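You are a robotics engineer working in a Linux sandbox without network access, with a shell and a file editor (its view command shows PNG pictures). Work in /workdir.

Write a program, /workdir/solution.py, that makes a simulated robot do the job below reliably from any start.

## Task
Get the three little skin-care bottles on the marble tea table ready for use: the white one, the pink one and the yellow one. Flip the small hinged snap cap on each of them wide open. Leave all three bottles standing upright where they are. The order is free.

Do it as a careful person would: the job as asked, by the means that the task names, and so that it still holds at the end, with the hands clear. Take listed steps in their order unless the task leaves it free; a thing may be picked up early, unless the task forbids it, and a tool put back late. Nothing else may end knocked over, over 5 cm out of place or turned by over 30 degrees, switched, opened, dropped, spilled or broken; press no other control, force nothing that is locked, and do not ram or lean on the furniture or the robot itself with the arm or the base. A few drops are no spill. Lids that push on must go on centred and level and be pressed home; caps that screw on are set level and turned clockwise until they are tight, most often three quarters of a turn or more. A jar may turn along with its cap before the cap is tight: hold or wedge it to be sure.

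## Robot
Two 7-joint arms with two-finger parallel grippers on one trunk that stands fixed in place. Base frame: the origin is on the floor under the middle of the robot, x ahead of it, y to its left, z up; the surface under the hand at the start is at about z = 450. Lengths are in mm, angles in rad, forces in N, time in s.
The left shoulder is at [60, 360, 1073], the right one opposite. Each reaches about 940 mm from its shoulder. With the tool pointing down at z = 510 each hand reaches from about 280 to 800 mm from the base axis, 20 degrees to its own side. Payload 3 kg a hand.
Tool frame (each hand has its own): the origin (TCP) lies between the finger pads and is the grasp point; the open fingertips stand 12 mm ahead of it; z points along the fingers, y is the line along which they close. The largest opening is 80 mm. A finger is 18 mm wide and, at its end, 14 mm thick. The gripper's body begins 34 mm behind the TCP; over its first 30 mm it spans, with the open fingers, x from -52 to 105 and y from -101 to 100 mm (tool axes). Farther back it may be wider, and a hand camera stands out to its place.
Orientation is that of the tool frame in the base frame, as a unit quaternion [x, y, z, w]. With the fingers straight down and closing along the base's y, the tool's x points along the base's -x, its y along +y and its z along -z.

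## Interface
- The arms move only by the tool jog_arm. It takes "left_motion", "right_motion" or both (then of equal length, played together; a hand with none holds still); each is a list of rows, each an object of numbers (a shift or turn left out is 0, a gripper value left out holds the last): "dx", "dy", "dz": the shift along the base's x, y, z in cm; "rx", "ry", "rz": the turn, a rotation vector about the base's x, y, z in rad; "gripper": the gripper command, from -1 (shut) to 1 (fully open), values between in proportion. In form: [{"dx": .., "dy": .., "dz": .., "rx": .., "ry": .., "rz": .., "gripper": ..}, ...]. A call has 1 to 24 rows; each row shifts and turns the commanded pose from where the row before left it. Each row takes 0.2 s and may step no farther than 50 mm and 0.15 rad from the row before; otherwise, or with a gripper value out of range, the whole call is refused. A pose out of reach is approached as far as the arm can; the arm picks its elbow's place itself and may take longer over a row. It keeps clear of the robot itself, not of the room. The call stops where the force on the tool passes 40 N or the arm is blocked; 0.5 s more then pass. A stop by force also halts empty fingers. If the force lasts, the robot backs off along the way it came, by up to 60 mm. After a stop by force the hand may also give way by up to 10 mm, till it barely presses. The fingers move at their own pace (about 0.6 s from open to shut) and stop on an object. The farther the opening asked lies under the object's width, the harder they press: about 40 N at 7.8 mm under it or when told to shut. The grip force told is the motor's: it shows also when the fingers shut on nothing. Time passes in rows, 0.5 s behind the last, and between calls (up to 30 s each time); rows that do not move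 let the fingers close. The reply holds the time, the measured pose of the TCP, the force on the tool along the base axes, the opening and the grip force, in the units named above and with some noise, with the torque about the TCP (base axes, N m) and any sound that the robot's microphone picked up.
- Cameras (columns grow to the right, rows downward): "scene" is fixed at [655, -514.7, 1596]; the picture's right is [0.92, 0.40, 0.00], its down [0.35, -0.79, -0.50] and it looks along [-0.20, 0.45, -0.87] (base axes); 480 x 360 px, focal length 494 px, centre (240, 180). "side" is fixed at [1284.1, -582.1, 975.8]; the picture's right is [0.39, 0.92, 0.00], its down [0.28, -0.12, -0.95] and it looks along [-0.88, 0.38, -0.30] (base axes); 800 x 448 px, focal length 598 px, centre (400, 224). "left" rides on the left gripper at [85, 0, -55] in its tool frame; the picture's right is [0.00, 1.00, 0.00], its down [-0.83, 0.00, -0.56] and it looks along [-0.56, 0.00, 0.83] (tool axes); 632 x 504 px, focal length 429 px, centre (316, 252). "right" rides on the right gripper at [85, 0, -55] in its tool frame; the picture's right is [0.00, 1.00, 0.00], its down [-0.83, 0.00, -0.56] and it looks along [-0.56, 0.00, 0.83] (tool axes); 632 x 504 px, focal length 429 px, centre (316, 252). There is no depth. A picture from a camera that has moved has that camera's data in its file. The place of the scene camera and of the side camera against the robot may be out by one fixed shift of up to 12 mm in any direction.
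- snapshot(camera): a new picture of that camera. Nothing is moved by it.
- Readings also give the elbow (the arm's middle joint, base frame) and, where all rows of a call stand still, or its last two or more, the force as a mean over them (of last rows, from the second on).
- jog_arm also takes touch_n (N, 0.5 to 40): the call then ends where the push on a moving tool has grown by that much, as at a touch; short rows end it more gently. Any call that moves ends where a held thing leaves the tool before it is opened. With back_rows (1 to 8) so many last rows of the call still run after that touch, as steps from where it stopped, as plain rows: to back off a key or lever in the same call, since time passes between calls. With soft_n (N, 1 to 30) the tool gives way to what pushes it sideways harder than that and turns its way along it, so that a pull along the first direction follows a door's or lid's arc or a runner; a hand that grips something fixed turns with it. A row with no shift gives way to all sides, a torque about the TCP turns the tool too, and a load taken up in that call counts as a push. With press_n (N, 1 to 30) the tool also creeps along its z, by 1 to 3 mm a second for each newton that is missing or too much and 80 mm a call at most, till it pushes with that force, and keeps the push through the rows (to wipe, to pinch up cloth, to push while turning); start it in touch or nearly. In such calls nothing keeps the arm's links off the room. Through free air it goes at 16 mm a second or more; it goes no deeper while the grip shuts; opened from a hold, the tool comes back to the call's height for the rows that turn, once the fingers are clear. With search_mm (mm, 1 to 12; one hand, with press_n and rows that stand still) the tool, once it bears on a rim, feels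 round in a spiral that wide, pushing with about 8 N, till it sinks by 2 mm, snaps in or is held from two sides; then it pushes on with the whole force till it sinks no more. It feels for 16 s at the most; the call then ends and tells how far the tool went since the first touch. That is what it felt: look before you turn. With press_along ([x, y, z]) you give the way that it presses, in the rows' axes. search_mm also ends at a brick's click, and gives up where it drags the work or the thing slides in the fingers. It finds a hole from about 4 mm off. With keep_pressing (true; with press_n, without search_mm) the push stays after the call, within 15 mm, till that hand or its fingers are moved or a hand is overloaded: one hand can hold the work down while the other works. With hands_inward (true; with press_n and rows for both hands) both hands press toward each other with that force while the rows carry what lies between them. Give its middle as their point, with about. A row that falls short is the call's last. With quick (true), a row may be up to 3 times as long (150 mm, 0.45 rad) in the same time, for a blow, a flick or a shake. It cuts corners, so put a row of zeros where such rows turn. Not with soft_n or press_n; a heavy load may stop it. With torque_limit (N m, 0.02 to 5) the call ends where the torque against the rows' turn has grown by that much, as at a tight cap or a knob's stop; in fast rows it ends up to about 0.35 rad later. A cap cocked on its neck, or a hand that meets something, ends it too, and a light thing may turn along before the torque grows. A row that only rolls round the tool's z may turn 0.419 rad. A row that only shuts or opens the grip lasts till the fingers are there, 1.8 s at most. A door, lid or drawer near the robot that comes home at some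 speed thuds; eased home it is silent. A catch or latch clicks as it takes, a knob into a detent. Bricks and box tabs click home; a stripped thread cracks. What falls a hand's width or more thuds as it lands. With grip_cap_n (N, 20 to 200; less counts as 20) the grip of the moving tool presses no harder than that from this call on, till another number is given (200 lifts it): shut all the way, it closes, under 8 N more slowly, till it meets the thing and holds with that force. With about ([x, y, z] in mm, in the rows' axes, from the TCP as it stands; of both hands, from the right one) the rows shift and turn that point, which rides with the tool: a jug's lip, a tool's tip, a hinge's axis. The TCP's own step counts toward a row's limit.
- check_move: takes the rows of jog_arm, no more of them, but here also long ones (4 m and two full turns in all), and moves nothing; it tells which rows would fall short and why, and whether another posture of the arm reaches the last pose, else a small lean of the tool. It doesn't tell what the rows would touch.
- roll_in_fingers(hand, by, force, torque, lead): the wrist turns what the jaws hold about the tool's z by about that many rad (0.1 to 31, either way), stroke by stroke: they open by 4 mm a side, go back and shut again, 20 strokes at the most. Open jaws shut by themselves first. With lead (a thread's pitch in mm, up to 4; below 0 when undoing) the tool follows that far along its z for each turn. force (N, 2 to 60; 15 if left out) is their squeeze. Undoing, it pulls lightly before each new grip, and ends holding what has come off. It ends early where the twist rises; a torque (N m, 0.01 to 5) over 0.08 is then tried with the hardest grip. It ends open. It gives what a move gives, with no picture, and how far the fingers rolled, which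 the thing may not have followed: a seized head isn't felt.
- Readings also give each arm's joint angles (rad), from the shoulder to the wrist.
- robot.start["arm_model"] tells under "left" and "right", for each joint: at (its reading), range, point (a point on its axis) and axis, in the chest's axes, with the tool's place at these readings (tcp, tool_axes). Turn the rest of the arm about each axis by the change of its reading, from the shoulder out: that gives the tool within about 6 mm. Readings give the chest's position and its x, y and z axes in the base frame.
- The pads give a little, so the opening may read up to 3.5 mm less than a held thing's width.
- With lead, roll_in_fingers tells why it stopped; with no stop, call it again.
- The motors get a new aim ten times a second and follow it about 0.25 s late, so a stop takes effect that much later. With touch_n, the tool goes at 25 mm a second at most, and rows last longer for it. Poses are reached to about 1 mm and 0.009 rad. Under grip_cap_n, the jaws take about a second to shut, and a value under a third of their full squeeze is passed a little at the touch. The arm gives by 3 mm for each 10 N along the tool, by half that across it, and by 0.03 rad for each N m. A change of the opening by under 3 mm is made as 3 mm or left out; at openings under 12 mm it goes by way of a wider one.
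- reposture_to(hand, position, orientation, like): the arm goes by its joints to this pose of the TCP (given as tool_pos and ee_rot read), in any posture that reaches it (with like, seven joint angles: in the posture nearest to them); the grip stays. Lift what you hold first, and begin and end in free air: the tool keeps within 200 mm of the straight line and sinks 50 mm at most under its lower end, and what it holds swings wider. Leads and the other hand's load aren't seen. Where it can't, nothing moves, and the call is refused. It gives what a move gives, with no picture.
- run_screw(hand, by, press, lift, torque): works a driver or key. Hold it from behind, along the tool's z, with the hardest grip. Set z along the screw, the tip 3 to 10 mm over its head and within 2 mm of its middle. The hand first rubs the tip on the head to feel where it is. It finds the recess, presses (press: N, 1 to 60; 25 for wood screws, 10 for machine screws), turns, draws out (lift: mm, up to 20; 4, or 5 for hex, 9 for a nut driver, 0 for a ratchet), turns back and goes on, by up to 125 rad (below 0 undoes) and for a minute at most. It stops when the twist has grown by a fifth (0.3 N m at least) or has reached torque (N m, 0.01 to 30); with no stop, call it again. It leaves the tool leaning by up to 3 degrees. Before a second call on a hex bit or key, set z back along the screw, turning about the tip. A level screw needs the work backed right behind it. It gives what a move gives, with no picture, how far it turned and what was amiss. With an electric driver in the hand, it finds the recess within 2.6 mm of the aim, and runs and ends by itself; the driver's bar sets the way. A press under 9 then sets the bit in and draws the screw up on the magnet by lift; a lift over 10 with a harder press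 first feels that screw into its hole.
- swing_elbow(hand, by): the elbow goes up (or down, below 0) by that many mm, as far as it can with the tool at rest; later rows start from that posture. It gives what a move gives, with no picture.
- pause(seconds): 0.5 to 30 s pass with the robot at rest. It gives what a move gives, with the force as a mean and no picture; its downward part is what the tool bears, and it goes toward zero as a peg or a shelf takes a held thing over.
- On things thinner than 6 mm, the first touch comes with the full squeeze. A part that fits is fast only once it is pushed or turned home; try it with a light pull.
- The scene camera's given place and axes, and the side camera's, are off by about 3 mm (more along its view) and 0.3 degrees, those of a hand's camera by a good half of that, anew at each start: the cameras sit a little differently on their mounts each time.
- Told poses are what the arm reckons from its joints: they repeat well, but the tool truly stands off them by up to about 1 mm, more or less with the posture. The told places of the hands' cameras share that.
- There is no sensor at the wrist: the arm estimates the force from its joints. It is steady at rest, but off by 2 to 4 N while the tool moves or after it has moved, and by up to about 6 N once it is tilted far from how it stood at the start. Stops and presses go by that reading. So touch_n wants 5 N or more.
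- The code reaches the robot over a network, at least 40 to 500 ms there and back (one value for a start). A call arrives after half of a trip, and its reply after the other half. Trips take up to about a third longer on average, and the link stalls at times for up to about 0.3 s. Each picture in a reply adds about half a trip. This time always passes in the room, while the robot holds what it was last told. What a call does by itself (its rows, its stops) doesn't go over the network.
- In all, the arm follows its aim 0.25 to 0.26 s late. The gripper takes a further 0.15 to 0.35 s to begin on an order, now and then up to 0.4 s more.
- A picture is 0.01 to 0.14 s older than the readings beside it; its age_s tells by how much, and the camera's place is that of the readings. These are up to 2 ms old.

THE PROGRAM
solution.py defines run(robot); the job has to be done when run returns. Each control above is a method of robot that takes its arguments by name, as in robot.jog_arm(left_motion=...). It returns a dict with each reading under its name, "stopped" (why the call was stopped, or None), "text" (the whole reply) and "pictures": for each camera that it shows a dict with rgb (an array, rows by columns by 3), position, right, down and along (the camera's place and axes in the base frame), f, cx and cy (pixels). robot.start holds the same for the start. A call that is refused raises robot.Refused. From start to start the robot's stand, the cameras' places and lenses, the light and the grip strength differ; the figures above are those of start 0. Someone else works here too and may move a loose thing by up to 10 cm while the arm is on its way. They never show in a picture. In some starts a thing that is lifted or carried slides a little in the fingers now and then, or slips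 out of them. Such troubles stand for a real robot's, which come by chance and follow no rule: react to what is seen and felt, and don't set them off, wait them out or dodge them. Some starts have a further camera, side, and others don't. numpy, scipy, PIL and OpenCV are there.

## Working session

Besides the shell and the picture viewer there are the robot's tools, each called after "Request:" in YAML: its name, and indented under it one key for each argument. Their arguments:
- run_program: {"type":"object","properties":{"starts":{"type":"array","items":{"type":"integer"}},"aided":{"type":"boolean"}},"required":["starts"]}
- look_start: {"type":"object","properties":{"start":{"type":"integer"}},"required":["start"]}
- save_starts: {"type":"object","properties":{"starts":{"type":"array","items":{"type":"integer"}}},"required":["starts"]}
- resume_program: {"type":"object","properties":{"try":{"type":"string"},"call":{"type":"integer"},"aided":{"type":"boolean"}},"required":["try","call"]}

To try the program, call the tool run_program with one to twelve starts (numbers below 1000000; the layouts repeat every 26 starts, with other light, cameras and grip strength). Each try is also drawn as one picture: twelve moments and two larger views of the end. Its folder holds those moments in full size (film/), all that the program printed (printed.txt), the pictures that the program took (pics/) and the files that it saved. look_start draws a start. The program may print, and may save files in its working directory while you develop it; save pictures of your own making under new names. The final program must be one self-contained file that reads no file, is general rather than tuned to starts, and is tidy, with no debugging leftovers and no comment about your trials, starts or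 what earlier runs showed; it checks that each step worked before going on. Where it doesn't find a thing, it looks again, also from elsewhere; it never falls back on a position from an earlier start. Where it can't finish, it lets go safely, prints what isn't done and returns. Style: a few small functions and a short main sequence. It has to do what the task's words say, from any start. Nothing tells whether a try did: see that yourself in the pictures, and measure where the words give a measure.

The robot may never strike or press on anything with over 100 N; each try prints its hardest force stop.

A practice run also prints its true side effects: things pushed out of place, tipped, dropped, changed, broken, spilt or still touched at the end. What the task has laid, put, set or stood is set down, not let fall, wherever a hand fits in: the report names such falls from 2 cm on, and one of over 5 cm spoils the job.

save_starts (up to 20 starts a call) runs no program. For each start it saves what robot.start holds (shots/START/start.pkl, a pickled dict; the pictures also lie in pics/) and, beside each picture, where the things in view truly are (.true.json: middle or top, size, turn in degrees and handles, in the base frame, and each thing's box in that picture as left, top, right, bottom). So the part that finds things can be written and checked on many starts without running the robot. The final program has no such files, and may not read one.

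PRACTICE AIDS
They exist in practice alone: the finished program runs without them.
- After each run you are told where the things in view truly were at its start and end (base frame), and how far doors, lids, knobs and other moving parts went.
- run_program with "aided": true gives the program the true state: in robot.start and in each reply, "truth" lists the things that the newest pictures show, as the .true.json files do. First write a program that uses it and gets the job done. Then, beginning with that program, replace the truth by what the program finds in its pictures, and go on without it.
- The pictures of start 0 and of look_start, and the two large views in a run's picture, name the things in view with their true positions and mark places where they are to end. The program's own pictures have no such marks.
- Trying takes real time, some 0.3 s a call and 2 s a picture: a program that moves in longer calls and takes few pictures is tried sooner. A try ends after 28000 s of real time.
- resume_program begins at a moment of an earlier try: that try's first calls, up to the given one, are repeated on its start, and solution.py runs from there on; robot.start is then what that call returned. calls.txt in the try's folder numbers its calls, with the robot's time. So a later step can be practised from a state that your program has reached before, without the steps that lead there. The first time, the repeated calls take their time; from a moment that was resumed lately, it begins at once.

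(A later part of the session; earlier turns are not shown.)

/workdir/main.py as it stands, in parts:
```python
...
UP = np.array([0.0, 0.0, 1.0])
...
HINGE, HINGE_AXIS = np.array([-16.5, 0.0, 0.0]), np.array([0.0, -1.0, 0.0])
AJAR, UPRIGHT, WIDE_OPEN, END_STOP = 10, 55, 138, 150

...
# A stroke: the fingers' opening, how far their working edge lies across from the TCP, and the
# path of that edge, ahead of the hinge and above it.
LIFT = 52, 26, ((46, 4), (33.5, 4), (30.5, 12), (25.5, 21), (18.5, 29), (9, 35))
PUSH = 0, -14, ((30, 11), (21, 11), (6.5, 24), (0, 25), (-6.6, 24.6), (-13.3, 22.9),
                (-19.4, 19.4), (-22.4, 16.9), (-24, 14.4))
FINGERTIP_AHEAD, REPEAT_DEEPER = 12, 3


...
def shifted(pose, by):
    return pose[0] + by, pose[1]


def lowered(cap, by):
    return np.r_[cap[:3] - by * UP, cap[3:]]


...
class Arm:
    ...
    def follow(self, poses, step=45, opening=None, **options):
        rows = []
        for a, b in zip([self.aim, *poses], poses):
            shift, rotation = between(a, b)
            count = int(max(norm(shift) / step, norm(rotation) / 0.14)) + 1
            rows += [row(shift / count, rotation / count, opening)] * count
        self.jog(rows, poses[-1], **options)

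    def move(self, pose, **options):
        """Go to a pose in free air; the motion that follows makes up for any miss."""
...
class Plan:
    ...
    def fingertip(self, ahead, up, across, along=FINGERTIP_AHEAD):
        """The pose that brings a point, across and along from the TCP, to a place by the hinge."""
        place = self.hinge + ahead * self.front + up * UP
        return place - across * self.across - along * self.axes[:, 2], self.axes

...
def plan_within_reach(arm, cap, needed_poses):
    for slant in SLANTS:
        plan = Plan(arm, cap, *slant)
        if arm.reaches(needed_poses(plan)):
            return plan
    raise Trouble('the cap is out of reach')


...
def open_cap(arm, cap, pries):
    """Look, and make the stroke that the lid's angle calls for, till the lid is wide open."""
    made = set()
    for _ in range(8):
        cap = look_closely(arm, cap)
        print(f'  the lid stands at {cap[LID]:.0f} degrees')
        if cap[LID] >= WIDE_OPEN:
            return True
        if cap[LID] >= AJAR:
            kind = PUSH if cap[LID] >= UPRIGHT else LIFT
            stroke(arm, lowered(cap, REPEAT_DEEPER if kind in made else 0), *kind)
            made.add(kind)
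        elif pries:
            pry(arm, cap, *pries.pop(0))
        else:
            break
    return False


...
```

Request:
run_program:
  starts: [127,122,118,4,9]
  aided: true

```text
start 127: the program ran to its end; ended at 279 s after 184 calls; force stops 0; side effects: none; picture: runs/028_start127/film.png
truly, at the start (base frame, mm): hand gel bottle lid middle [715.0, -139.0, 593.0], turned to -0.0 degrees (shut 0.0, open 150.0); face lotion bottle lid middle [429.0, -30.0, 593.0], turned to -0.0 degrees (shut 0.0, open 150.0); baby oil bottle lid middle [449.0, 170.0, 583.0], turned to -0.0 degrees (shut 0.0, open 150.0); remote control middle [641.0, -293.0, 565.0], turned 145.0 degrees; snack tub middle [680.0, -320.0, 530.0], turned 145.0 degrees; hand gel bottle middle [715.0, -140.0, 519.0], turned 145.0 degrees; baby oil bottle middle [450.0, 170.0, 514.0], turned -90.0 degrees; snack tub middle [665.0, -535.0, 618.0], turned 145.0 degrees; face lotion bottle middle [430.0, -30.0, 519.0], turned -90.0 degrees; fruit bowl middle [395.0, -330.0, 509.0], turned 145.0 degrees; food tub lid middle [665.0, -535.0, 542.0], turned 145.0 degrees
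truly, at the end (base frame, mm): hand gel bottle lid middle [696.0, -168.0, 593.0], turned to 149.7 degrees (shut 0.0, open 150.0); face lotion bottle lid middle [463.0, -30.0, 595.0], turned to 142.3 degrees (shut 0.0, open 150.0); baby oil bottle lid middle [484.0, 170.0, 583.0], turned to 150.0 degrees (shut 0.0, open 150.0); snack tub middle [665.0, -535.0, 618.0], turned 145.0 degrees; water flask cap middle [790.0, -650.0, 730.0], turned 145.0 degrees; food tub lid middle [665.0, -535.0, 542.0], turned 145.0 degrees; fruit bowl middle [395.0, -330.0, 509.0], turned 145.0 degrees; mandarin middle [421.0, -366.0, 477.0], turned -130.0 degrees; remote control middle [641.0, -293.0, 565.0], turned 145.0 degrees
truly, parts that move: hand gel bottle lid turns from 0 (shut) to 150 (open) degrees: -0 at the start, -0 to 149.7 on the way, 149.7 at the end; face lotion bottle lid turns from 0 (shut) to 150 (open) degrees: -0 at the start, -0 to 142.3 on the way, 142.3 at the end; baby oil bottle lid turns from 0 (shut) to 150 (open) degrees: -0 at the start, -0 to 150 on the way, 150 at the end
white bottle: right hand to [ 698. -143.]
  the lid stands at 0 degrees
  the lid stands at 28 degrees
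  the lid stands at 68 degrees
    [(0, 73.7, 0), (0, 106.0, 0), (0, 149.7, 0)] est [-0.1  1.1] off [(0.3, -0.7), (-0.7, 0.1), (0.6, 0.6), (0.9, 0.6), (0.6, 0.5)]
  the lid stands at 150 degrees
pink bottle: left hand to [427. -33.]
  the lid stands at 0 degrees
  the lid stands at 28 degrees
  the lid stands at 45 degrees
  the lid stands at 66 degrees
    [(0, 72.8, 0), (0, 95.6, 0), (0, 142.3, 0)] est [1.8 2.1] off [(0.1, 0.3), (0.0, -0.6), (-0.4, 0.5), (-0.0, 0.0), (-0.1, 0.1)]
  the lid stands at 143 degrees
yellow bottle: right hand to [448. 167.]
  the lid stands at 0 degrees
  the lid stands at 19 degrees
  the lid stands at 67 degrees
    [(0, 72.4, 0), (0, 102.2, 0), (0, 150.0, 0)] est [0.5 0.3] off [(-0.3, -0.3), (0.4, 0.5), (0.1, -0.0), (0.1, 0.4), (0.4, -0.4)]
  the lid stands at 149 degrees
All three caps are wide open.

start 122: the program ran to its end; ended at 334 s after 233 calls; force stops 0; side effects: none; picture: runs/028_start122/film.png
truly, at the start (base frame, mm): hand gel bottle lid middle [715.0, -89.0, 593.0], turned to -0.0 degrees (shut 0.0, open 150.0); face lotion bottle lid middle [429.0, 20.0, 593.0], turned to -0.0 degrees (shut 0.0, open 150.0); baby oil bottle lid middle [449.0, 220.0, 583.0], turned to -0.0 degrees (shut 0.0, open 150.0); remote control middle [641.0, -243.0, 565.0], turned 145.0 degrees; snack tub middle [680.0, -270.0, 530.0], turned 145.0 degrees; hand gel bottle middle [715.0, -90.0, 519.0], turned 145.0 degrees; fruit bowl middle [395.0, -280.0, 509.0], turned 145.0 degrees; mandarin middle [415.0, -240.0, 477.0], turned -80.0 degrees; baby oil bottle middle [450.0, 220.0, 514.0], turned -90.0 degrees; snack tub middle [665.0, -485.0, 618.0], turned 145.0 degrees; mandarin middle [421.0, -316.0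, 477.0], turned -130.0 degrees; face lotion bottle middle [430.0, 20.0, 519.0], turned -90.0 degrees; mandarin middle [353.0, -285.0, 477.0], turned -180.0 degrees; food tub lid middle [665.0, -485.0, 542.0], turned 145.0 degrees
truly, at the end (base frame, mm): hand gel bottle lid middle [698.0, -116.0, 596.0], turned to 139.6 degrees (shut 0.0, open 150.0); face lotion bottle lid middle [463.0, 20.0, 593.0], turned to 148.5 degrees (shut 0.0, open 150.0); baby oil bottle lid middle [484.0, 220.0, 583.0], turned to 150.0 degrees (shut 0.0, open 150.0); snack tub middle [665.0, -485.0, 618.0], turned 145.0 degrees; water flask cap middle [790.0, -600.0, 730.0], turned 145.0 degrees; food tub lid middle [665.0, -485.0, 542.0], turned 145.0 degrees
truly, parts that move: hand gel bottle lid turns from 0 (shut) to 150 (open) degrees: -0 at the start, -0 to 139.6 on the way, 139.6 at the end; face lotion bottle lid turns from 0 (shut) to 150 (open) degrees: -0 at the start, -0 to 148.5 on the way, 148.5 at the end; baby oil bottle lid turns from 0 (shut) to 150 (open) degrees: -0 at the start, -0 to 150 on the way, 150 at the end
white bottle: right hand to [702. -93.]
  the lid stands at 2 degrees
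  the lid stands at 23 degrees
  the lid stands at 70 degrees
    [(0, 72.2, 0), (3, 87.7, 1), (21, 93.1, 9)] est [-0.1 -1.5] off [(0.2, -0.6), (-0.9, 0.1), (0.9, 0.5), (1.1, 0.3), (0.6, 0.4)]
  the lid stands at 117 degrees
    [(1, 116.0, 0), (1, 118.1, 1), (14, 133.8, 6)] est [-0.5 -6.4] off [(1.3, 1.0), (-0.7, -0.5), (0.2, -0.2), (0.5, 0.4), (1.5, 3.1)]
  the lid stands at 141 degrees
pink bottle: right hand to [430.  18.]
  the lid stands at 0 degrees
  the lid stands at 26 degrees
  the lid stands at 76 degrees
    [(0, 79.2, 0), (7, 82.6, 3), (24, 86.8, 10)] est [-1.3 -3.2] off [(-0.2, 0.2), (0.3, 0.3), (-0.5, -0.7), (-0.6, -0.5), (-0.0, -0.5)]
  the lid stands at 105 degrees
    [(0, 105.3, 0), (2, 105.5, 1), (20, 110.1, 8)] est [-0.9 -7. ] off [(0.2, 0.0), (0.3, -0.4), (0.1, 0.5), (-0.2, -0.1), (-0.3, 0.8)]
  the lid stands at 119 degrees
    [(0, 119.4, 0), (0, 119.9, 0), (11, 145.3, 5)] est [-1.1 -7.2] off [(0.5, -0.5), (-0.6, -0.3), (0.1, 0.8), (0.7, 0.5), (-0.5, 0.5)]
  the lid stands at 147 degrees
yellow bottle: right hand to [453. 225.]
  the lid stands at 0 degrees
  the lid stands at 24 degrees
  the lid stands at 75 degrees
    [(0, 77.0, 0), (8, 77.4, 3), (24, 86.4, 11)] est [-1.3 -1.8] off [(-0.0, -0.2), (-0.4, -0.0), (-0.2, -0.4), (-0.1, -0.3), (-0.4, -0.5)]
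  the lid stands at 112 degrees
    [(0, 112.2, 0), (0, 116.7, 0), (8, 150.0, 4)] est [-1.5 -6. ] off [(0.9, 0.2), (-0.4, -0.2), (0.2, -0.2), (0.0, 0.2), (0.4, 0.1)]
  the lid stands at 150 degrees
All three caps are wide open.

start 118: the program ran to its end; ended at 309 s after 172 calls; force stops 0; side effects: none; picture: runs/028_start118/film.png
truly, at the start (base frame, mm): hand gel bottle lid middle [715.0, -90.0, 593.0], turned to -0.0 degrees (shut 0.0, open 150.0); face lotion bottle lid middle [429.0, 20.0, 593.0], turned to -0.0 degrees (shut 0.0, open 150.0); baby oil bottle lid middle [449.0, 220.0, 583.0], turned to -0.0 degrees (shut 0.0, open 150.0); remote control middle [641.0, -243.0, 565.0], turned 145.0 degrees; snack tub middle [680.0, -270.0, 530.0], turned 145.0 degrees; fruit bowl middle [395.0, -280.0, 509.0], turned 145.0 degrees; mandarin middle [415.0, -240.0, 477.0], turned -80.0 degrees; snack tub middle [665.0, -485.0, 618.0], turned 145.0 degrees; mandarin middle [421.0, -316.0, 477.0], turned -130.0 degrees; hand gel bottle middle [715.0, -90.0, 519.0], turned 145.0 degrees; mandarin middle [353.0, -285.0, 477.0], turned 180.0 degrees; food tub lid middle [665.0, -485.0, 542.0], turned 145.0 degrees; baby oil bottle middle [450.0, 220.0, 514.0], turned -90.0 degrees; face lotion bottle middle [430.0, 20.0, 519.0], turned -90.0 degrees; food tub middle [665.0, -485.0, 497.0], turned 145.0 degrees; water flask cap middle [790.0, -600.0, 730.0], turned 145.0 degrees
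truly, at the end (base frame, mm): hand gel bottle lid middle [695.0, -118.0, 593.0], turned to 150.0 degrees (shut 0.0, open 150.0); face lotion bottle lid middle [464.0, 20.0, 593.0], turned to 150.0 degrees (shut 0.0, open 150.0); baby oil bottle lid middle [484.0, 220.0, 583.0], turned to 148.8 degrees (shut 0.0, open 150.0); snack tub middle [665.0, -485.0, 618.0], turned 145.0 degrees; water flask cap middle [790.0, -600.0, 730.0], turned 145.0 degrees; food tub lid middle [665.0, -485.0, 542.0], turned 145.0 degrees
truly, parts that move: hand gel bottle lid turns from 0 (shut) to 150 (open) degrees: -0 at the start, -0 to 150 on the way, 150 at the end; face lotion bottle lid turns from 0 (shut) to 150 (open) degrees: -0 at the start, -0 to 150 on the way, 150 at the end; baby oil bottle lid turns from 0 (shut) to 150 (open) degrees: -0 at the start, -0 to 148.8 on the way, 148.8 at the end
white bottle: right hand to [705. -95.]
  the lid stands at 0 degrees
  the lid stands at 25 degrees
  the lid stands at 72 degrees
    [(0, 91.5, 0), (0, 117.3, 0), (1, 150.0, 0)] est [-3.3  2.9] off [(-0.5, 0.4), (0.2, 0.2), (-0.4, 0.1), (0.4, 0.3), (0.2, 0.9)]
  the lid stands at 150 degrees
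pink bottle: right hand to [432.  16.]
  the lid stands at 1 degrees
  the lid stands at 28 degrees
  the lid stands at 74 degrees
    [(0, 85.2, 0), (4, 97.9, 2), (1, 150.0, 0)] est [-4.1  0.5] off [(-0.5, 0.3), (0.1, -0.4), (0.5, -0.3), (0.6, -0.1), (0.7, -0.3)]
  the lid stands at 148 degrees
yellow bottle: right hand to [453. 218.]
  the lid stands at 0 degrees
  the lid stands at 29 degrees
  the lid stands at 73 degrees
    [(0, 84.0, 0), (0, 112.5, 0), (0, 148.8, 0)] est [-2.8  3.1] off [(0.3, -0.5), (-0.3, 0.3), (0.3, 0.2), (-0.8, 0.3), (0.2, 0.5)]
  the lid stands at 149 degrees
All three caps are wide open.

start 4: the program ran to its end; ended at 282 s after 182 calls; force stops 0; side effects: none; picture: runs/028_start4/film.png
truly, at the start (base frame, mm): hand gel bottle lid middle [715.0, -89.0, 593.0], turned to -0.0 degrees (shut 0.0, open 150.0); face lotion bottle lid middle [429.0, 20.0, 593.0], turned to -0.0 degrees (shut 0.0, open 150.0); baby oil bottle lid middle [449.0, 220.0, 583.0], turned to -0.0 degrees (shut 0.0, open 150.0); baby oil bottle middle [450.0, 220.0, 514.0], turned -90.0 degrees; remote control middle [641.0, -243.0, 565.0], turned 145.0 degrees; fruit bowl middle [395.0, -280.0, 509.0], turned 145.0 degrees; mandarin middle [415.0, -240.0, 477.0], turned -80.0 degrees; face lotion bottle middle [430.0, 20.0, 519.0], turned -90.0 degrees; snack tub middle [680.0, -270.0, 530.0], turned 145.0 degrees; mandarin middle [421.0, -316.0, 477.0], turned -130.0 degrees; hand gel bottle middle [715.0, -90.0, 519.0], turned 145.0 degrees; mandarin middle [353.0, -285.0, 477.0], turned -180.0 degrees; snack tub middle [665.0, -485.0, 618.0], turned 145.0 degrees; wipes pack middle [900.0, 400.0, 487.0], turned 180.0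 degrees
truly, at the end (base frame, mm): hand gel bottle lid middle [697.0, -116.0, 593.0], turned to 149.5 degrees (shut 0.0, open 150.0); face lotion bottle lid middle [464.0, 20.0, 594.0], turned to 147.1 degrees (shut 0.0, open 150.0); baby oil bottle lid middle [483.0, 220.0, 585.0], turned to 144.4 degrees (shut 0.0, open 150.0); snack tub middle [665.0, -485.0, 618.0], turned 145.0 degrees; water flask cap middle [790.0, -600.0, 730.0], turned 145.0 degrees; food tub lid middle [665.0, -485.0, 542.0], turned 145.0 degrees
truly, parts that move: hand gel bottle lid turns from 0 (shut) to 150 (open) degrees: -0 at the start, -0 to 149.5 on the way, 149.5 at the end; face lotion bottle lid turns from 0 (shut) to 150 (open) degrees: -0 at the start, -0 to 147.1 on the way, 147.1 at the end; baby oil bottle lid turns from 0 (shut) to 150 (open) degrees: -0 at the start, -0 to 144.4 on the way, 144.4 at the end
white bottle: right hand to [704. -95.]
  the lid stands at 0 degrees
  the lid stands at 21 degrees
  the lid stands at 65 degrees
    [(0, 72.8, 0), (1, 101.2, 0), (0, 149.5, 0)] est [0.7 2.4] off [(0.2, 0.7), (0.1, -0.3), (0.5, 0.4), (0.3, 0.3), (0.0, 0.3)]
  the lid stands at 150 degrees
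pink bottle: right hand to [428.  17.]
  the lid stands at 0 degrees
  the lid stands at 25 degrees
  the lid stands at 64 degrees
    [(0, 75.7, 0), (0, 105.4, 0), (0, 147.1, 0)] est [-0.3  1.3] off [(0.2, 0.2), (0.1, -0.1), (0.2, -0.1), (0.4, -0.0), (0.4, -0.2)]
  the lid stands at 146 degrees
yellow bottle: right hand to [450. 222.]
  the lid stands at 0 degrees
  the lid stands at 26 degrees
  the lid stands at 69 degrees
    [(0, 75.9, 0), (0, 103.1, 0), (0, 144.4, 0)] est [0.  3.1] off [(0.0, -0.5), (0.1, -0.2), (0.1, 0.9), (-0.2, 0.5), (-0.1, 1.2)]
  the lid stands at 144 degrees
All three caps are wide open.

start 9: the program ran to its end; ended at 335 s after 211 calls; force stops 0; side effects: none; picture: runs/028_start9/film.png
truly, at the start (base frame, mm): hand gel bottle lid middle [715.0, -190.0, 593.0], turned to -0.0 degrees (shut 0.0, open 150.0); face lotion bottle lid middle [429.0, -80.0, 593.0], turned to -0.0 degrees (shut 0.0, open 150.0); baby oil bottle lid middle [449.0, 120.0, 583.0], turned to -0.0 degrees (shut 0.0, open 150.0); remote control middle [641.0, -343.0, 565.0], turned 145.0 degrees; snack tub middle [680.0, -370.0, 530.0], turned 145.0 degrees; baby oil bottle middle [450.0, 120.0, 514.0], turned -90.0 degrees; snack tub middle [665.0, -585.0, 618.0], turned 145.0 degrees; hand gel bottle middle [715.0, -190.0, 519.0], turned 145.0 degrees; fruit bowl middle [395.0, -380.0, 509.0], turned 145.0 degrees; mandarin middle [415.0, -340.0, 477.0], turned -80.0 degrees; food tub lid middle [665.0, -585.0, 542.0], turned 145.0 degrees; mandarin middle [421.0, -416.0, 477.0], turned -130.0 degrees; face lotion bottle middle [430.0, -80.0, 519.0], turned -90.0 degrees; mandarin middle [353.0, -385.0, 477.0], turned 180.0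 degrees; food tub middle [665.0, -585.0, 497.0], turned 145.0 degrees; water flask cap middle [790.0, -700.0, 730.0], turned 145.0 degrees
truly, at the end (base frame, mm): hand gel bottle lid middle [696.0, -218.0, 593.0], turned to 150.0 degrees (shut 0.0, open 150.0); face lotion bottle lid middle [464.0, -80.0, 593.0], turned to 150.0 degrees (shut 0.0, open 150.0); baby oil bottle lid middle [483.0, 120.0, 584.0], turned to 145.3 degrees (shut 0.0, open 150.0); snack tub middle [665.0, -585.0, 618.0], turned 145.0 degrees; food tub lid middle [665.0, -585.0, 542.0], turned 145.0 degrees; water flask cap middle [790.0, -700.0, 730.0], turned 145.0 degrees; fruit bowl middle [395.0, -380.0, 509.0], turned 145.0 degrees; remote control middle [641.0, -343.0, 565.0], turned 145.0 degrees; mandarin middle [421.0, -416.0, 477.0], turned -130.0 degrees; mandarin middle [353.0, -385.0, 477.0], turned 180.0 degrees
truly, parts that move: hand gel bottle lid turns from 0 (shut) to 150 (open) degrees: -0 at the start, -0 to 150 on the way, 150 at the end; face lotion bottle lid turns from 0 (shut) to 150 (open) degrees: -0 at the start, -0 to 150 on the way, 150 at the end; baby oil bottle lid turns from 0 (shut) to 150 (open) degrees: -0 at the start, -0 to 145.3 on the way, 145.3 at the end
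white bottle: right hand to [ 703. -186.]
  the lid stands at 0 degrees
  the lid stands at 20 degrees
  the lid stands at 65 degrees
    [(0, 71.4, 0), (3, 85.7, 1), (19, 94.1, 8)] est [ 0.6 -2.8] off [(-0.0, -0.1), (-0.3, 0.5), (0.8, -0.6), (0.8, -0.5), (0.2, -0.4)]
  the lid stands at 115 degrees
    [(0, 117.1, 0), (0, 117.1, 0), (1, 150.0, 0)] est [ 0.8 -4.5] off [(-0.4, 0.1), (-0.7, 0.4), (0.0, -0.6), (0.6, -0.2), (1.1, 1.6)]
  the lid stands at 150 degrees
pink bottle: left hand to [432. -78.]
  the lid stands at 0 degrees
  the lid stands at 23 degrees
  the lid stands at 68 degrees
    [(0, 77.5, 0), (7, 78.6, 3), (21, 91.0, 9)] est [-0.6  0.7] off [(0.2, -0.1), (0.3, 0.3), (-0.7, 0.4), (0.2, 0.0), (-0.0, -0.4)]
  the lid stands at 112 degrees
    [(0, 112.7, 0), (0, 112.7, 0), (0, 150.0, 0)] est [-0.8 -2. ] off [(-0.3, -0.2), (0.1, -0.5), (0.0, 0.1), (0.3, -0.3), (-0.6, 1.2)]
  the lid stands at 150 degrees
yellow bottle: right hand to [452. 124.]
  the lid stands at 0 degrees
  the lid stands at 20 degrees
  the lid stands at 69 degrees
    [(0, 73.5, 0), (6, 77.9, 3), (23, 84.4, 10)] est [ 0.2 -2.2] off [(0.2, 0.2), (-0.1, 0.6), (0.6, 0.2), (0.1, -0.0), (0.7, -0.3)]
  the lid stands at 109 degrees
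    [(0, 109.4, 0), (0, 111.5, 0), (10, 140.9, 5)] est [-0.  -4.9] off [(-0.5, 0.2), (-0.3, 0.1), (1.0, -0.4), (0.4, -0.5), (0.4, -0.1)]
  the lid stands at 145 degrees
All three caps are wide open.
```

```bash
cd /workdir && python - <<'E'
s=open('main.py').read()
def rep(a,b):
    global s
    assert s.count(a)==1,a
    s=s.replace(a,b)
rep('''PUSH = 0, -14, ((30, 11), (21, 11), (6.5, 24), (0, 25), (-6.6, 24.6), (-13.3, 22.9),
                (-19.4, 19.4), (-22.4, 16.9), (-24, 14.4))
FINGERTIP_AHEAD, REPEAT_DEEPER = 12, 3
''','''PUSH = 0, -14, ((30, 11), (21, 11), (6.7, 25.1), (0, 26), (-6.9, 25.6), (-13.5, 23.4),
                (-19.5, 19.5), (-22.4, 16.9), (-24, 14.4))
FINGERTIP_AHEAD, DEEPER_AFTER_SHORT_LIFT = 12, 3
''')
rep('''# path of that edge, ahead of the hinge and above it.
''','''# path of that edge, ahead of the hinge and above it. The push keeps well inside the lid's rim, where
# the edge could lodge, and well off the hinge, where it would tip the bottle.
'''.replace("rim, where\n# the edge","rim,\n# where the edge"))
rep("= 10, 55, 138, 150","= 10, 50, 138, 150")
rep("    made = set()\n","    lifts = 0\n")
rep('''            stroke(arm, lowered(cap, REPEAT_DEEPER if kind in made else 0), *kind)
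            made.add(kind)
''','''            lifts += kind is LIFT
            stroke(arm, lowered(cap, DEEPER_AFTER_SHORT_LIFT if lifts > 1 else 0), *kind)
''')
open('main.py','w').write(s)
E
awk 'length>100{print FILENAME": "FNR": "length}' main.py
cat > dev7.py <<'E'

# ---- dev: enlarge the height error, and tell the tilt
KEYS=('baby oil','face lotion','hand gel')
def state(arm,cap):
    T={t['name']:t for t in arm.robot.snapshot(camera=arm.name)['truth']}
    k=min([k for k in KEYS if k+' bottle lid' in T],key=lambda k:norm(np.subtract(T[k+' bottle lid']['pivot'],cap[:3])))
    return np.array(T[k+' bottle lid']['pivot'])-0.5*UP,T[k+' bottle lid']['now'],T.get(k+' bottle',{}).get('tilt')
def stroke(arm,cap,opening,edge,path):
    p0=state(arm,cap)[0]; out=[]
    cap=lowered(cap,-2.5 if cap[2]>p0[2]+BIAS else 2.5)
    def poses(plan):
        on=[plan.fingertip(*p,edge) for p in path]; return [shifted(on[0],50*UP),*on]
    plan=plan_within_reach(arm,cap,poses); above,first,*rest=poses(plan)
    arm.move(above,opening=opening)
    arm.move(first,step=12,touch_n=12)
    for a,b in ((0,3),(3,5),(5,9)):
        if rest[a:b]: arm.follow(rest[a:b],step=4); p,l,t=state(arm,cap); out.append((int(norm(p-p0)),l,t))
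    print('   ',out,'err',np.round([(plan.hinge-p0)@plan.front,(plan.hinge-p0)[2]],1))
    arm.follow([shifted(rest[-1],7*plan.front+up*UP) for up in (10,45)],step=10)
BIAS=0
E
cat main.py dev7.py > solution.py; python -c "import solution"
```

```text
(no output)
```

Request:
run_program:
  starts: [127,122,4,9]
  aided: true

```text
start 127: the program ran to its end; ended at 280 s after 201 calls; force stops 0; side effects: none; picture: runs/029_start127/film.png
truly, at the start (base frame, mm): hand gel bottle lid middle [715.0, -139.0, 593.0], turned to -0.0 degrees (shut 0.0, open 150.0); face lotion bottle lid middle [429.0, -30.0, 593.0], turned to -0.0 degrees (shut 0.0, open 150.0); baby oil bottle lid middle [449.0, 170.0, 583.0], turned to -0.0 degrees (shut 0.0, open 150.0); remote control middle [641.0, -293.0, 565.0], turned 145.0 degrees; snack tub middle [680.0, -320.0, 530.0], turned 145.0 degrees; hand gel bottle middle [715.0, -140.0, 519.0], turned 145.0 degrees; baby oil bottle middle [450.0, 170.0, 514.0], turned -90.0 degrees; snack tub middle [665.0, -535.0, 618.0], turned 145.0 degrees; face lotion bottle middle [430.0, -30.0, 519.0], turned -90.0 degrees; fruit bowl middle [395.0, -330.0, 509.0], turned 145.0 degrees; food tub lid middle [665.0, -535.0, 542.0], turned 145.0 degrees
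truly, at the end (base frame, mm): hand gel bottle lid middle [696.0, -168.0, 593.0], turned to 150.0 degrees (shut 0.0, open 150.0); face lotion bottle lid middle [464.0, -30.0, 593.0], turned to 150.0 degrees (shut 0.0, open 150.0); baby oil bottle lid middle [483.0, 170.0, 584.0], turned to 146.5 degrees (shut 0.0, open 150.0); snack tub middle [665.0, -535.0, 618.0], turned 145.0 degrees; water flask cap middle [790.0, -650.0, 730.0], turned 145.0 degrees; food tub lid middle [665.0, -535.0, 542.0], turned 145.0 degrees; fruit bowl middle [395.0, -330.0, 509.0], turned 145.0 degrees; mandarin middle [421.0, -366.0, 477.0], turned -130.0 degrees; remote control middle [641.0, -293.0, 565.0], turned 145.0 degrees
truly, parts that move: hand gel bottle lid turns from 0 (shut) to 150 (open) degrees: -0 at the start, -0 to 150 on the way, 150 at the end; face lotion bottle lid turns from 0 (shut) to 150 (open) degrees: -0 at the start, -0 to 150 on the way, 150 at the end; baby oil bottle lid turns from 0 (shut) to 150 (open) degrees: -0 at the start, -0 to 146.5 on the way, 146.5 at the end
white bottle: right hand to [ 698. -143.]
  the lid stands at 0 degrees
  the lid stands at 27 degrees
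    [(0, 37.4, 0), (0, 58.8, 0)] err [-0.4  4.2]
  the lid stands at 59 degrees
    [(0, 87.6, 0), (0, 125.1, 0), (1, 150.0, 1)] err [-0.3 -3. ]
  the lid stands at 150 degrees
pink bottle: left hand to [427. -33.]
  the lid stands at 0 degrees
  the lid stands at 27 degrees
    [(1, 30.2, 0), (0, 35.8, 0)] err [1.4 5.5]
  the lid stands at 36 degrees
    [(0, 35.8, 0), (0, 63.1, 0)] err [ 1.7 -2.9]
  the lid stands at 64 degrees
    [(0, 83.0, 0), (0, 119.1, 0), (2, 150.0, 1)] err [ 1.7 -3.6]
  the lid stands at 150 degrees
yellow bottle: right hand to [449. 169.]
  the lid stands at 1 degrees
  the lid stands at 19 degrees
    [(0, 36.6, 0), (0, 65.3, 0)] err [-0.  3.]
  the lid stands at 66 degrees
    [(0, 86.7, 0), (0, 116.6, 0), (0, 146.5, 0)] err [0.2 2.6]
  the lid stands at 146 degrees
All three caps are wide open.

start 122: the program ran to its end; ended at 273 s after 188 calls; force stops 0; side effects: none; picture: runs/029_start122/film.png
truly, at the start (base frame, mm): hand gel bottle lid middle [715.0, -89.0, 593.0], turned to -0.0 degrees (shut 0.0, open 150.0); face lotion bottle lid middle [429.0, 20.0, 593.0], turned to -0.0 degrees (shut 0.0, open 150.0); baby oil bottle lid middle [449.0, 220.0, 583.0], turned to -0.0 degrees (shut 0.0, open 150.0); remote control middle [641.0, -243.0, 565.0], turned 145.0 degrees; snack tub middle [680.0, -270.0, 530.0], turned 145.0 degrees; hand gel bottle middle [715.0, -90.0, 519.0], turned 145.0 degrees; fruit bowl middle [395.0, -280.0, 509.0], turned 145.0 degrees; mandarin middle [415.0, -240.0, 477.0], turned -80.0 degrees; baby oil bottle middle [450.0, 220.0, 514.0], turned -90.0 degrees; snack tub middle [665.0, -485.0, 618.0], turned 145.0 degrees; mandarin middle [421.0, -316.0, 477.0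], turned -130.0 degrees; face lotion bottle middle [430.0, 20.0, 519.0], turned -90.0 degrees; mandarin middle [353.0, -285.0, 477.0], turned -180.0 degrees; food tub lid middle [665.0, -485.0, 542.0], turned 145.0 degrees
truly, at the end (base frame, mm): hand gel bottle lid middle [696.0, -118.0, 593.0], turned to 150.0 degrees (shut 0.0, open 150.0); face lotion bottle lid middle [463.0, 20.0, 593.0], turned to 150.0 degrees (shut 0.0, open 150.0); baby oil bottle lid middle [484.0, 220.0, 583.0], turned to 150.0 degrees (shut 0.0, open 150.0); snack tub middle [665.0, -485.0, 618.0], turned 145.0 degrees; water flask cap middle [790.0, -600.0, 730.0], turned 145.0 degrees; food tub lid middle [665.0, -485.0, 542.0], turned 145.0 degrees
truly, parts that move: hand gel bottle lid turns from 0 (shut) to 150 (open) degrees: -0 at the start, -0 to 150 on the way, 150 at the end; face lotion bottle lid turns from 0 (shut) to 150 (open) degrees: -0 at the start, -0 to 150 on the way, 150 at the end; baby oil bottle lid turns from 0 (shut) to 150 (open) degrees: -0 at the start, -0 to 150 on the way, 150 at the end
white bottle: right hand to [702. -93.]
  the lid stands at 1 degrees
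  the lid stands at 20 degrees
    [(0, 33.6, 0), (0, 71.6, 0)] err [-0.6 -5.1]
  the lid stands at 71 degrees
    [(0, 92.3, 0), (0, 134.8, 0), (4, 150.0, 2)] err [-0.8 -4.8]
  the lid stands at 150 degrees
pink bottle: right hand to [430.  18.]
  the lid stands at 0 degrees
  the lid stands at 17 degrees
    [(0, 41.8, 0), (0, 77.2, 0)] err [-1.4 -5.4]
  the lid stands at 76 degrees
    [(0, 92.6, 0), (0, 128.8, 0), (2, 150.0, 1)] err [-1.  -4.4]
  the lid stands at 150 degrees
yellow bottle: right hand to [452. 223.]
  the lid stands at 0 degrees
  the lid stands at 25 degrees
    [(0, 38.2, 0), (0, 76.9, 0)] err [-0.8 -4.6]
  the lid stands at 76 degrees
    [(0, 90.9, 0), (0, 127.3, 0), (2, 150.0, 1)] err [-0.5 -3.9]
  the lid stands at 150 degrees
All three caps are wide open.

start 4: the program ran to its end; ended at 311 s after 219 calls; force stops 0; side effects: none; picture: runs/029_start4/film.png
truly, at the start (base frame, mm): hand gel bottle lid middle [715.0, -89.0, 593.0], turned to -0.0 degrees (shut 0.0, open 150.0); face lotion bottle lid middle [429.0, 20.0, 593.0], turned to -0.0 degrees (shut 0.0, open 150.0); baby oil bottle lid middle [449.0, 220.0, 583.0], turned to -0.0 degrees (shut 0.0, open 150.0); baby oil bottle middle [450.0, 220.0, 514.0], turned -90.0 degrees; remote control middle [641.0, -243.0, 565.0], turned 145.0 degrees; fruit bowl middle [395.0, -280.0, 509.0], turned 145.0 degrees; mandarin middle [415.0, -240.0, 477.0], turned -80.0 degrees; face lotion bottle middle [430.0, 20.0, 519.0], turned -90.0 degrees; snack tub middle [680.0, -270.0, 530.0], turned 145.0 degrees; mandarin middle [421.0, -316.0, 477.0], turned -130.0 degrees; hand gel bottle middle [715.0, -90.0, 519.0], turned 145.0 degrees; mandarin middle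 [353.0, -285.0, 477.0], turned -180.0 degrees; snack tub middle [665.0, -485.0, 618.0], turned 145.0 degrees; wipes pack middle [900.0, 400.0, 487.0], turned 180.0 degrees
truly, at the end (base frame, mm): hand gel bottle lid middle [696.0, -117.0, 593.0], turned to 150.0 degrees (shut 0.0, open 150.0); face lotion bottle lid middle [463.0, 20.0, 595.0], turned to 143.3 degrees (shut 0.0, open 150.0); baby oil bottle lid middle [484.0, 220.0, 583.0], turned to 150.0 degrees (shut 0.0, open 150.0); snack tub middle [665.0, -485.0, 618.0], turned 145.0 degrees; water flask cap middle [790.0, -600.0, 730.0], turned 145.0 degrees; food tub lid middle [665.0, -485.0, 542.0], turned 145.0 degrees
truly, parts that move: hand gel bottle lid turns from 0 (shut) to 150 (open) degrees: -0 at the start, -0 to 150 on the way, 150 at the end; face lotion bottle lid turns from 0 (shut) to 150 (open) degrees: -0 at the start, -0 to 143.3 on the way, 143.3 at the end; baby oil bottle lid turns from 0 (shut) to 150 (open) degrees: -0 at the start, -0 to 150 on the way, 150 at the end
white bottle: right hand to [700. -96.]
  the lid stands at 0 degrees
  the lid stands at 42 degrees
    [(0, 42.4, 0), (0, 47.1, 0)] err [1.1 5.4]
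  the lid stands at 47 degrees
    [(0, 47.1, 0), (0, 66.2, 0)] err [ 1.1 -2.9]
  the lid stands at 66 degrees
    [(0, 89.6, 0), (0, 126.7, 0), (1, 150.0, 1)] err [ 1.1 -2.9]
  the lid stands at 150 degrees
pink bottle: right hand to [428.  16.]
  the lid stands at 0 degrees
  the lid stands at 25 degrees
    [(0, 41.1, 0), (0, 51.7, 0)] err [-1.2  5.6]
  the lid stands at 52 degrees
    [(0, 89.7, 0), (0, 116.6, 0), (0, 143.3, 0)] err [-1.   4.1]
  the lid stands at 142 degrees
yellow bottle: right hand to [449. 218.]
  the lid stands at 0 degrees
  the lid stands at 25 degrees
    [(0, 39.6, 0), (0, 42.3, 0)] err [-0.8  6.5]
  the lid stands at 42 degrees
    [(0, 42.3, 0), (0, 64.3, 0)] err [-0.5  3.2]
  the lid stands at 64 degrees
    [(0, 89.1, 0), (0, 124.2, 0), (2, 150.0, 1)] err [-1.1 -2.6]
  the lid stands at 150 degrees
All three caps are wide open.

start 9: the program ran to its end; ended at 286 s after 181 calls; force stops 0; side effects: none; picture: runs/029_start9/film.png
truly, at the start (base frame, mm): hand gel bottle lid middle [715.0, -190.0, 593.0], turned to -0.0 degrees (shut 0.0, open 150.0); face lotion bottle lid middle [429.0, -80.0, 593.0], turned to -0.0 degrees (shut 0.0, open 150.0); baby oil bottle lid middle [449.0, 120.0, 583.0], turned to -0.0 degrees (shut 0.0, open 150.0); remote control middle [641.0, -343.0, 565.0], turned 145.0 degrees; snack tub middle [680.0, -370.0, 530.0], turned 145.0 degrees; baby oil bottle middle [450.0, 120.0, 514.0], turned -90.0 degrees; snack tub middle [665.0, -585.0, 618.0], turned 145.0 degrees; hand gel bottle middle [715.0, -190.0, 519.0], turned 145.0 degrees; fruit bowl middle [395.0, -380.0, 509.0], turned 145.0 degrees; mandarin middle [415.0, -340.0, 477.0], turned -80.0 degrees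; food tub lid middle [665.0, -585.0, 542.0], turned 145.0 degrees; mandarin middle [421.0, -416.0, 477.0], turned -130.0 degrees; face lotion bottle middle [430.0, -80.0, 519.0], turned -90.0 degrees; mandarin middle [353.0, -385.0, 477.0], turned 180.0 degrees; food tub middle [665.0, -585.0, 497.0], turned 145.0 degrees; water flask cap middle [790.0, -700.0, 730.0], turned 145.0 degrees
truly, at the end (base frame, mm): hand gel bottle lid middle [696.0, -218.0, 593.0], turned to 150.0 degrees (shut 0.0, open 150.0); face lotion bottle lid middle [463.0, -80.0, 595.0], turned to 143.7 degrees (shut 0.0, open 150.0); baby oil bottle lid middle [484.0, 120.0, 583.0], turned to 150.0 degrees (shut 0.0, open 150.0); snack tub middle [665.0, -585.0, 618.0], turned 145.0 degrees; food tub lid middle [665.0, -585.0, 542.0], turned 145.0 degrees; water flask cap middle [790.0, -700.0, 730.0], turned 145.0 degrees; fruit bowl middle [395.0, -380.0, 509.0], turned 145.0 degrees; remote control middle [641.0, -343.0, 565.0], turned 145.0 degrees; mandarin middle [421.0, -416.0, 477.0], turned -130.0 degrees; mandarin middle [353.0, -385.0, 477.0], turned 180.0 degrees
truly, parts that move: hand gel bottle lid turns from 0 (shut) to 150 (open) degrees: -0 at the start, -0 to 150 on the way, 150 at the end; face lotion bottle lid turns from 0 (shut) to 150 (open) degrees: -0 at the start, -0 to 143.7 on the way, 143.7 at the end; baby oil bottle lid turns from 0 (shut) to 150 (open) degrees: -0 at the start, -0 to 150 on the way, 150 at the end
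white bottle: right hand to [ 703. -186.]
  the lid stands at 0 degrees
  the lid stands at 19 degrees
    [(1, 30.0, 0), (0, 71.1, 0)] err [ 1.  -3.9]
  the lid stands at 70 degrees
    [(0, 85.8, 0), (0, 121.9, 0), (1, 150.0, 0)] err [ 0.6 -3.3]
  the lid stands at 150 degrees
pink bottle: left hand to [432. -78.]
  the lid stands at 0 degrees
  the lid stands at 23 degrees
    [(0, 37.4, 0), (0, 55.7, 0)] err [-0.6  4. ]
  the lid stands at 56 degrees
    [(0, 89.8, 0), (0, 116.3, 0), (0, 143.7, 0)] err [-0.8  3.4]
  the lid stands at 143 degrees
yellow bottle: right hand to [452. 123.]
  the lid stands at 0 degrees
  the lid stands at 18 degrees
    [(0, 37.6, 0), (0, 75.4, 0)] err [-0.7 -3.9]
  the lid stands at 74 degrees
    [(0, 92.4, 0), (0, 125.2, 0), (3, 150.0, 1)] err [-0.5 -2.8]
  the lid stands at 149 degrees
All three caps are wide open.
```

```bash
cd /workdir && cp main.py solution.py && cp main.py sol_v5.py && sed -n 48,58p solution.py && sed -n '/^def open_cap/,/^# ---/p' solution.py
```

```text
# A stroke: the fingers' opening, how far their working edge lies across from the TCP, and the
# path of that edge, ahead of the hinge and above it. The push keeps well inside the lid's rim,
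# where the edge could lodge, and well off the hinge, where it would tip the bottle.
LIFT = 52, 26, ((46, 4), (33.5, 4), (30.5, 12), (25.5, 21), (18.5, 29), (9, 35))
PUSH = 0, -14, ((30, 11), (21, 11), (6.7, 25.1), (0, 26), (-6.9, 25.6), (-13.5, 23.4),
                (-19.5, 19.5), (-22.4, 16.9), (-24, 14.4))
FINGERTIP_AHEAD, DEEPER_AFTER_SHORT_LIFT = 12, 3


class Trouble(Exception):
def open_cap(arm, cap, pries):
    """Look, and make the stroke that the lid's angle calls for, till the lid is wide open."""
    lifts = 0
    for _ in range(8):
        cap = look_closely(arm, cap)
        print(f'  the lid stands at {cap[LID]:.0f} degrees')
        if cap[LID] >= WIDE_OPEN:
            return True
        if cap[LID] >= AJAR:
            kind = PUSH if cap[LID] >= UPRIGHT else LIFT
            lifts += kind is LIFT
            stroke(arm, lowered(cap, DEEPER_AFTER_SHORT_LIFT if lifts > 1 else 0), *kind)
        elif pries:
            pry(arm, cap, *pries.pop(0))
        else:
            break
    return False


# ---------------------------------------------------------------- the job
```

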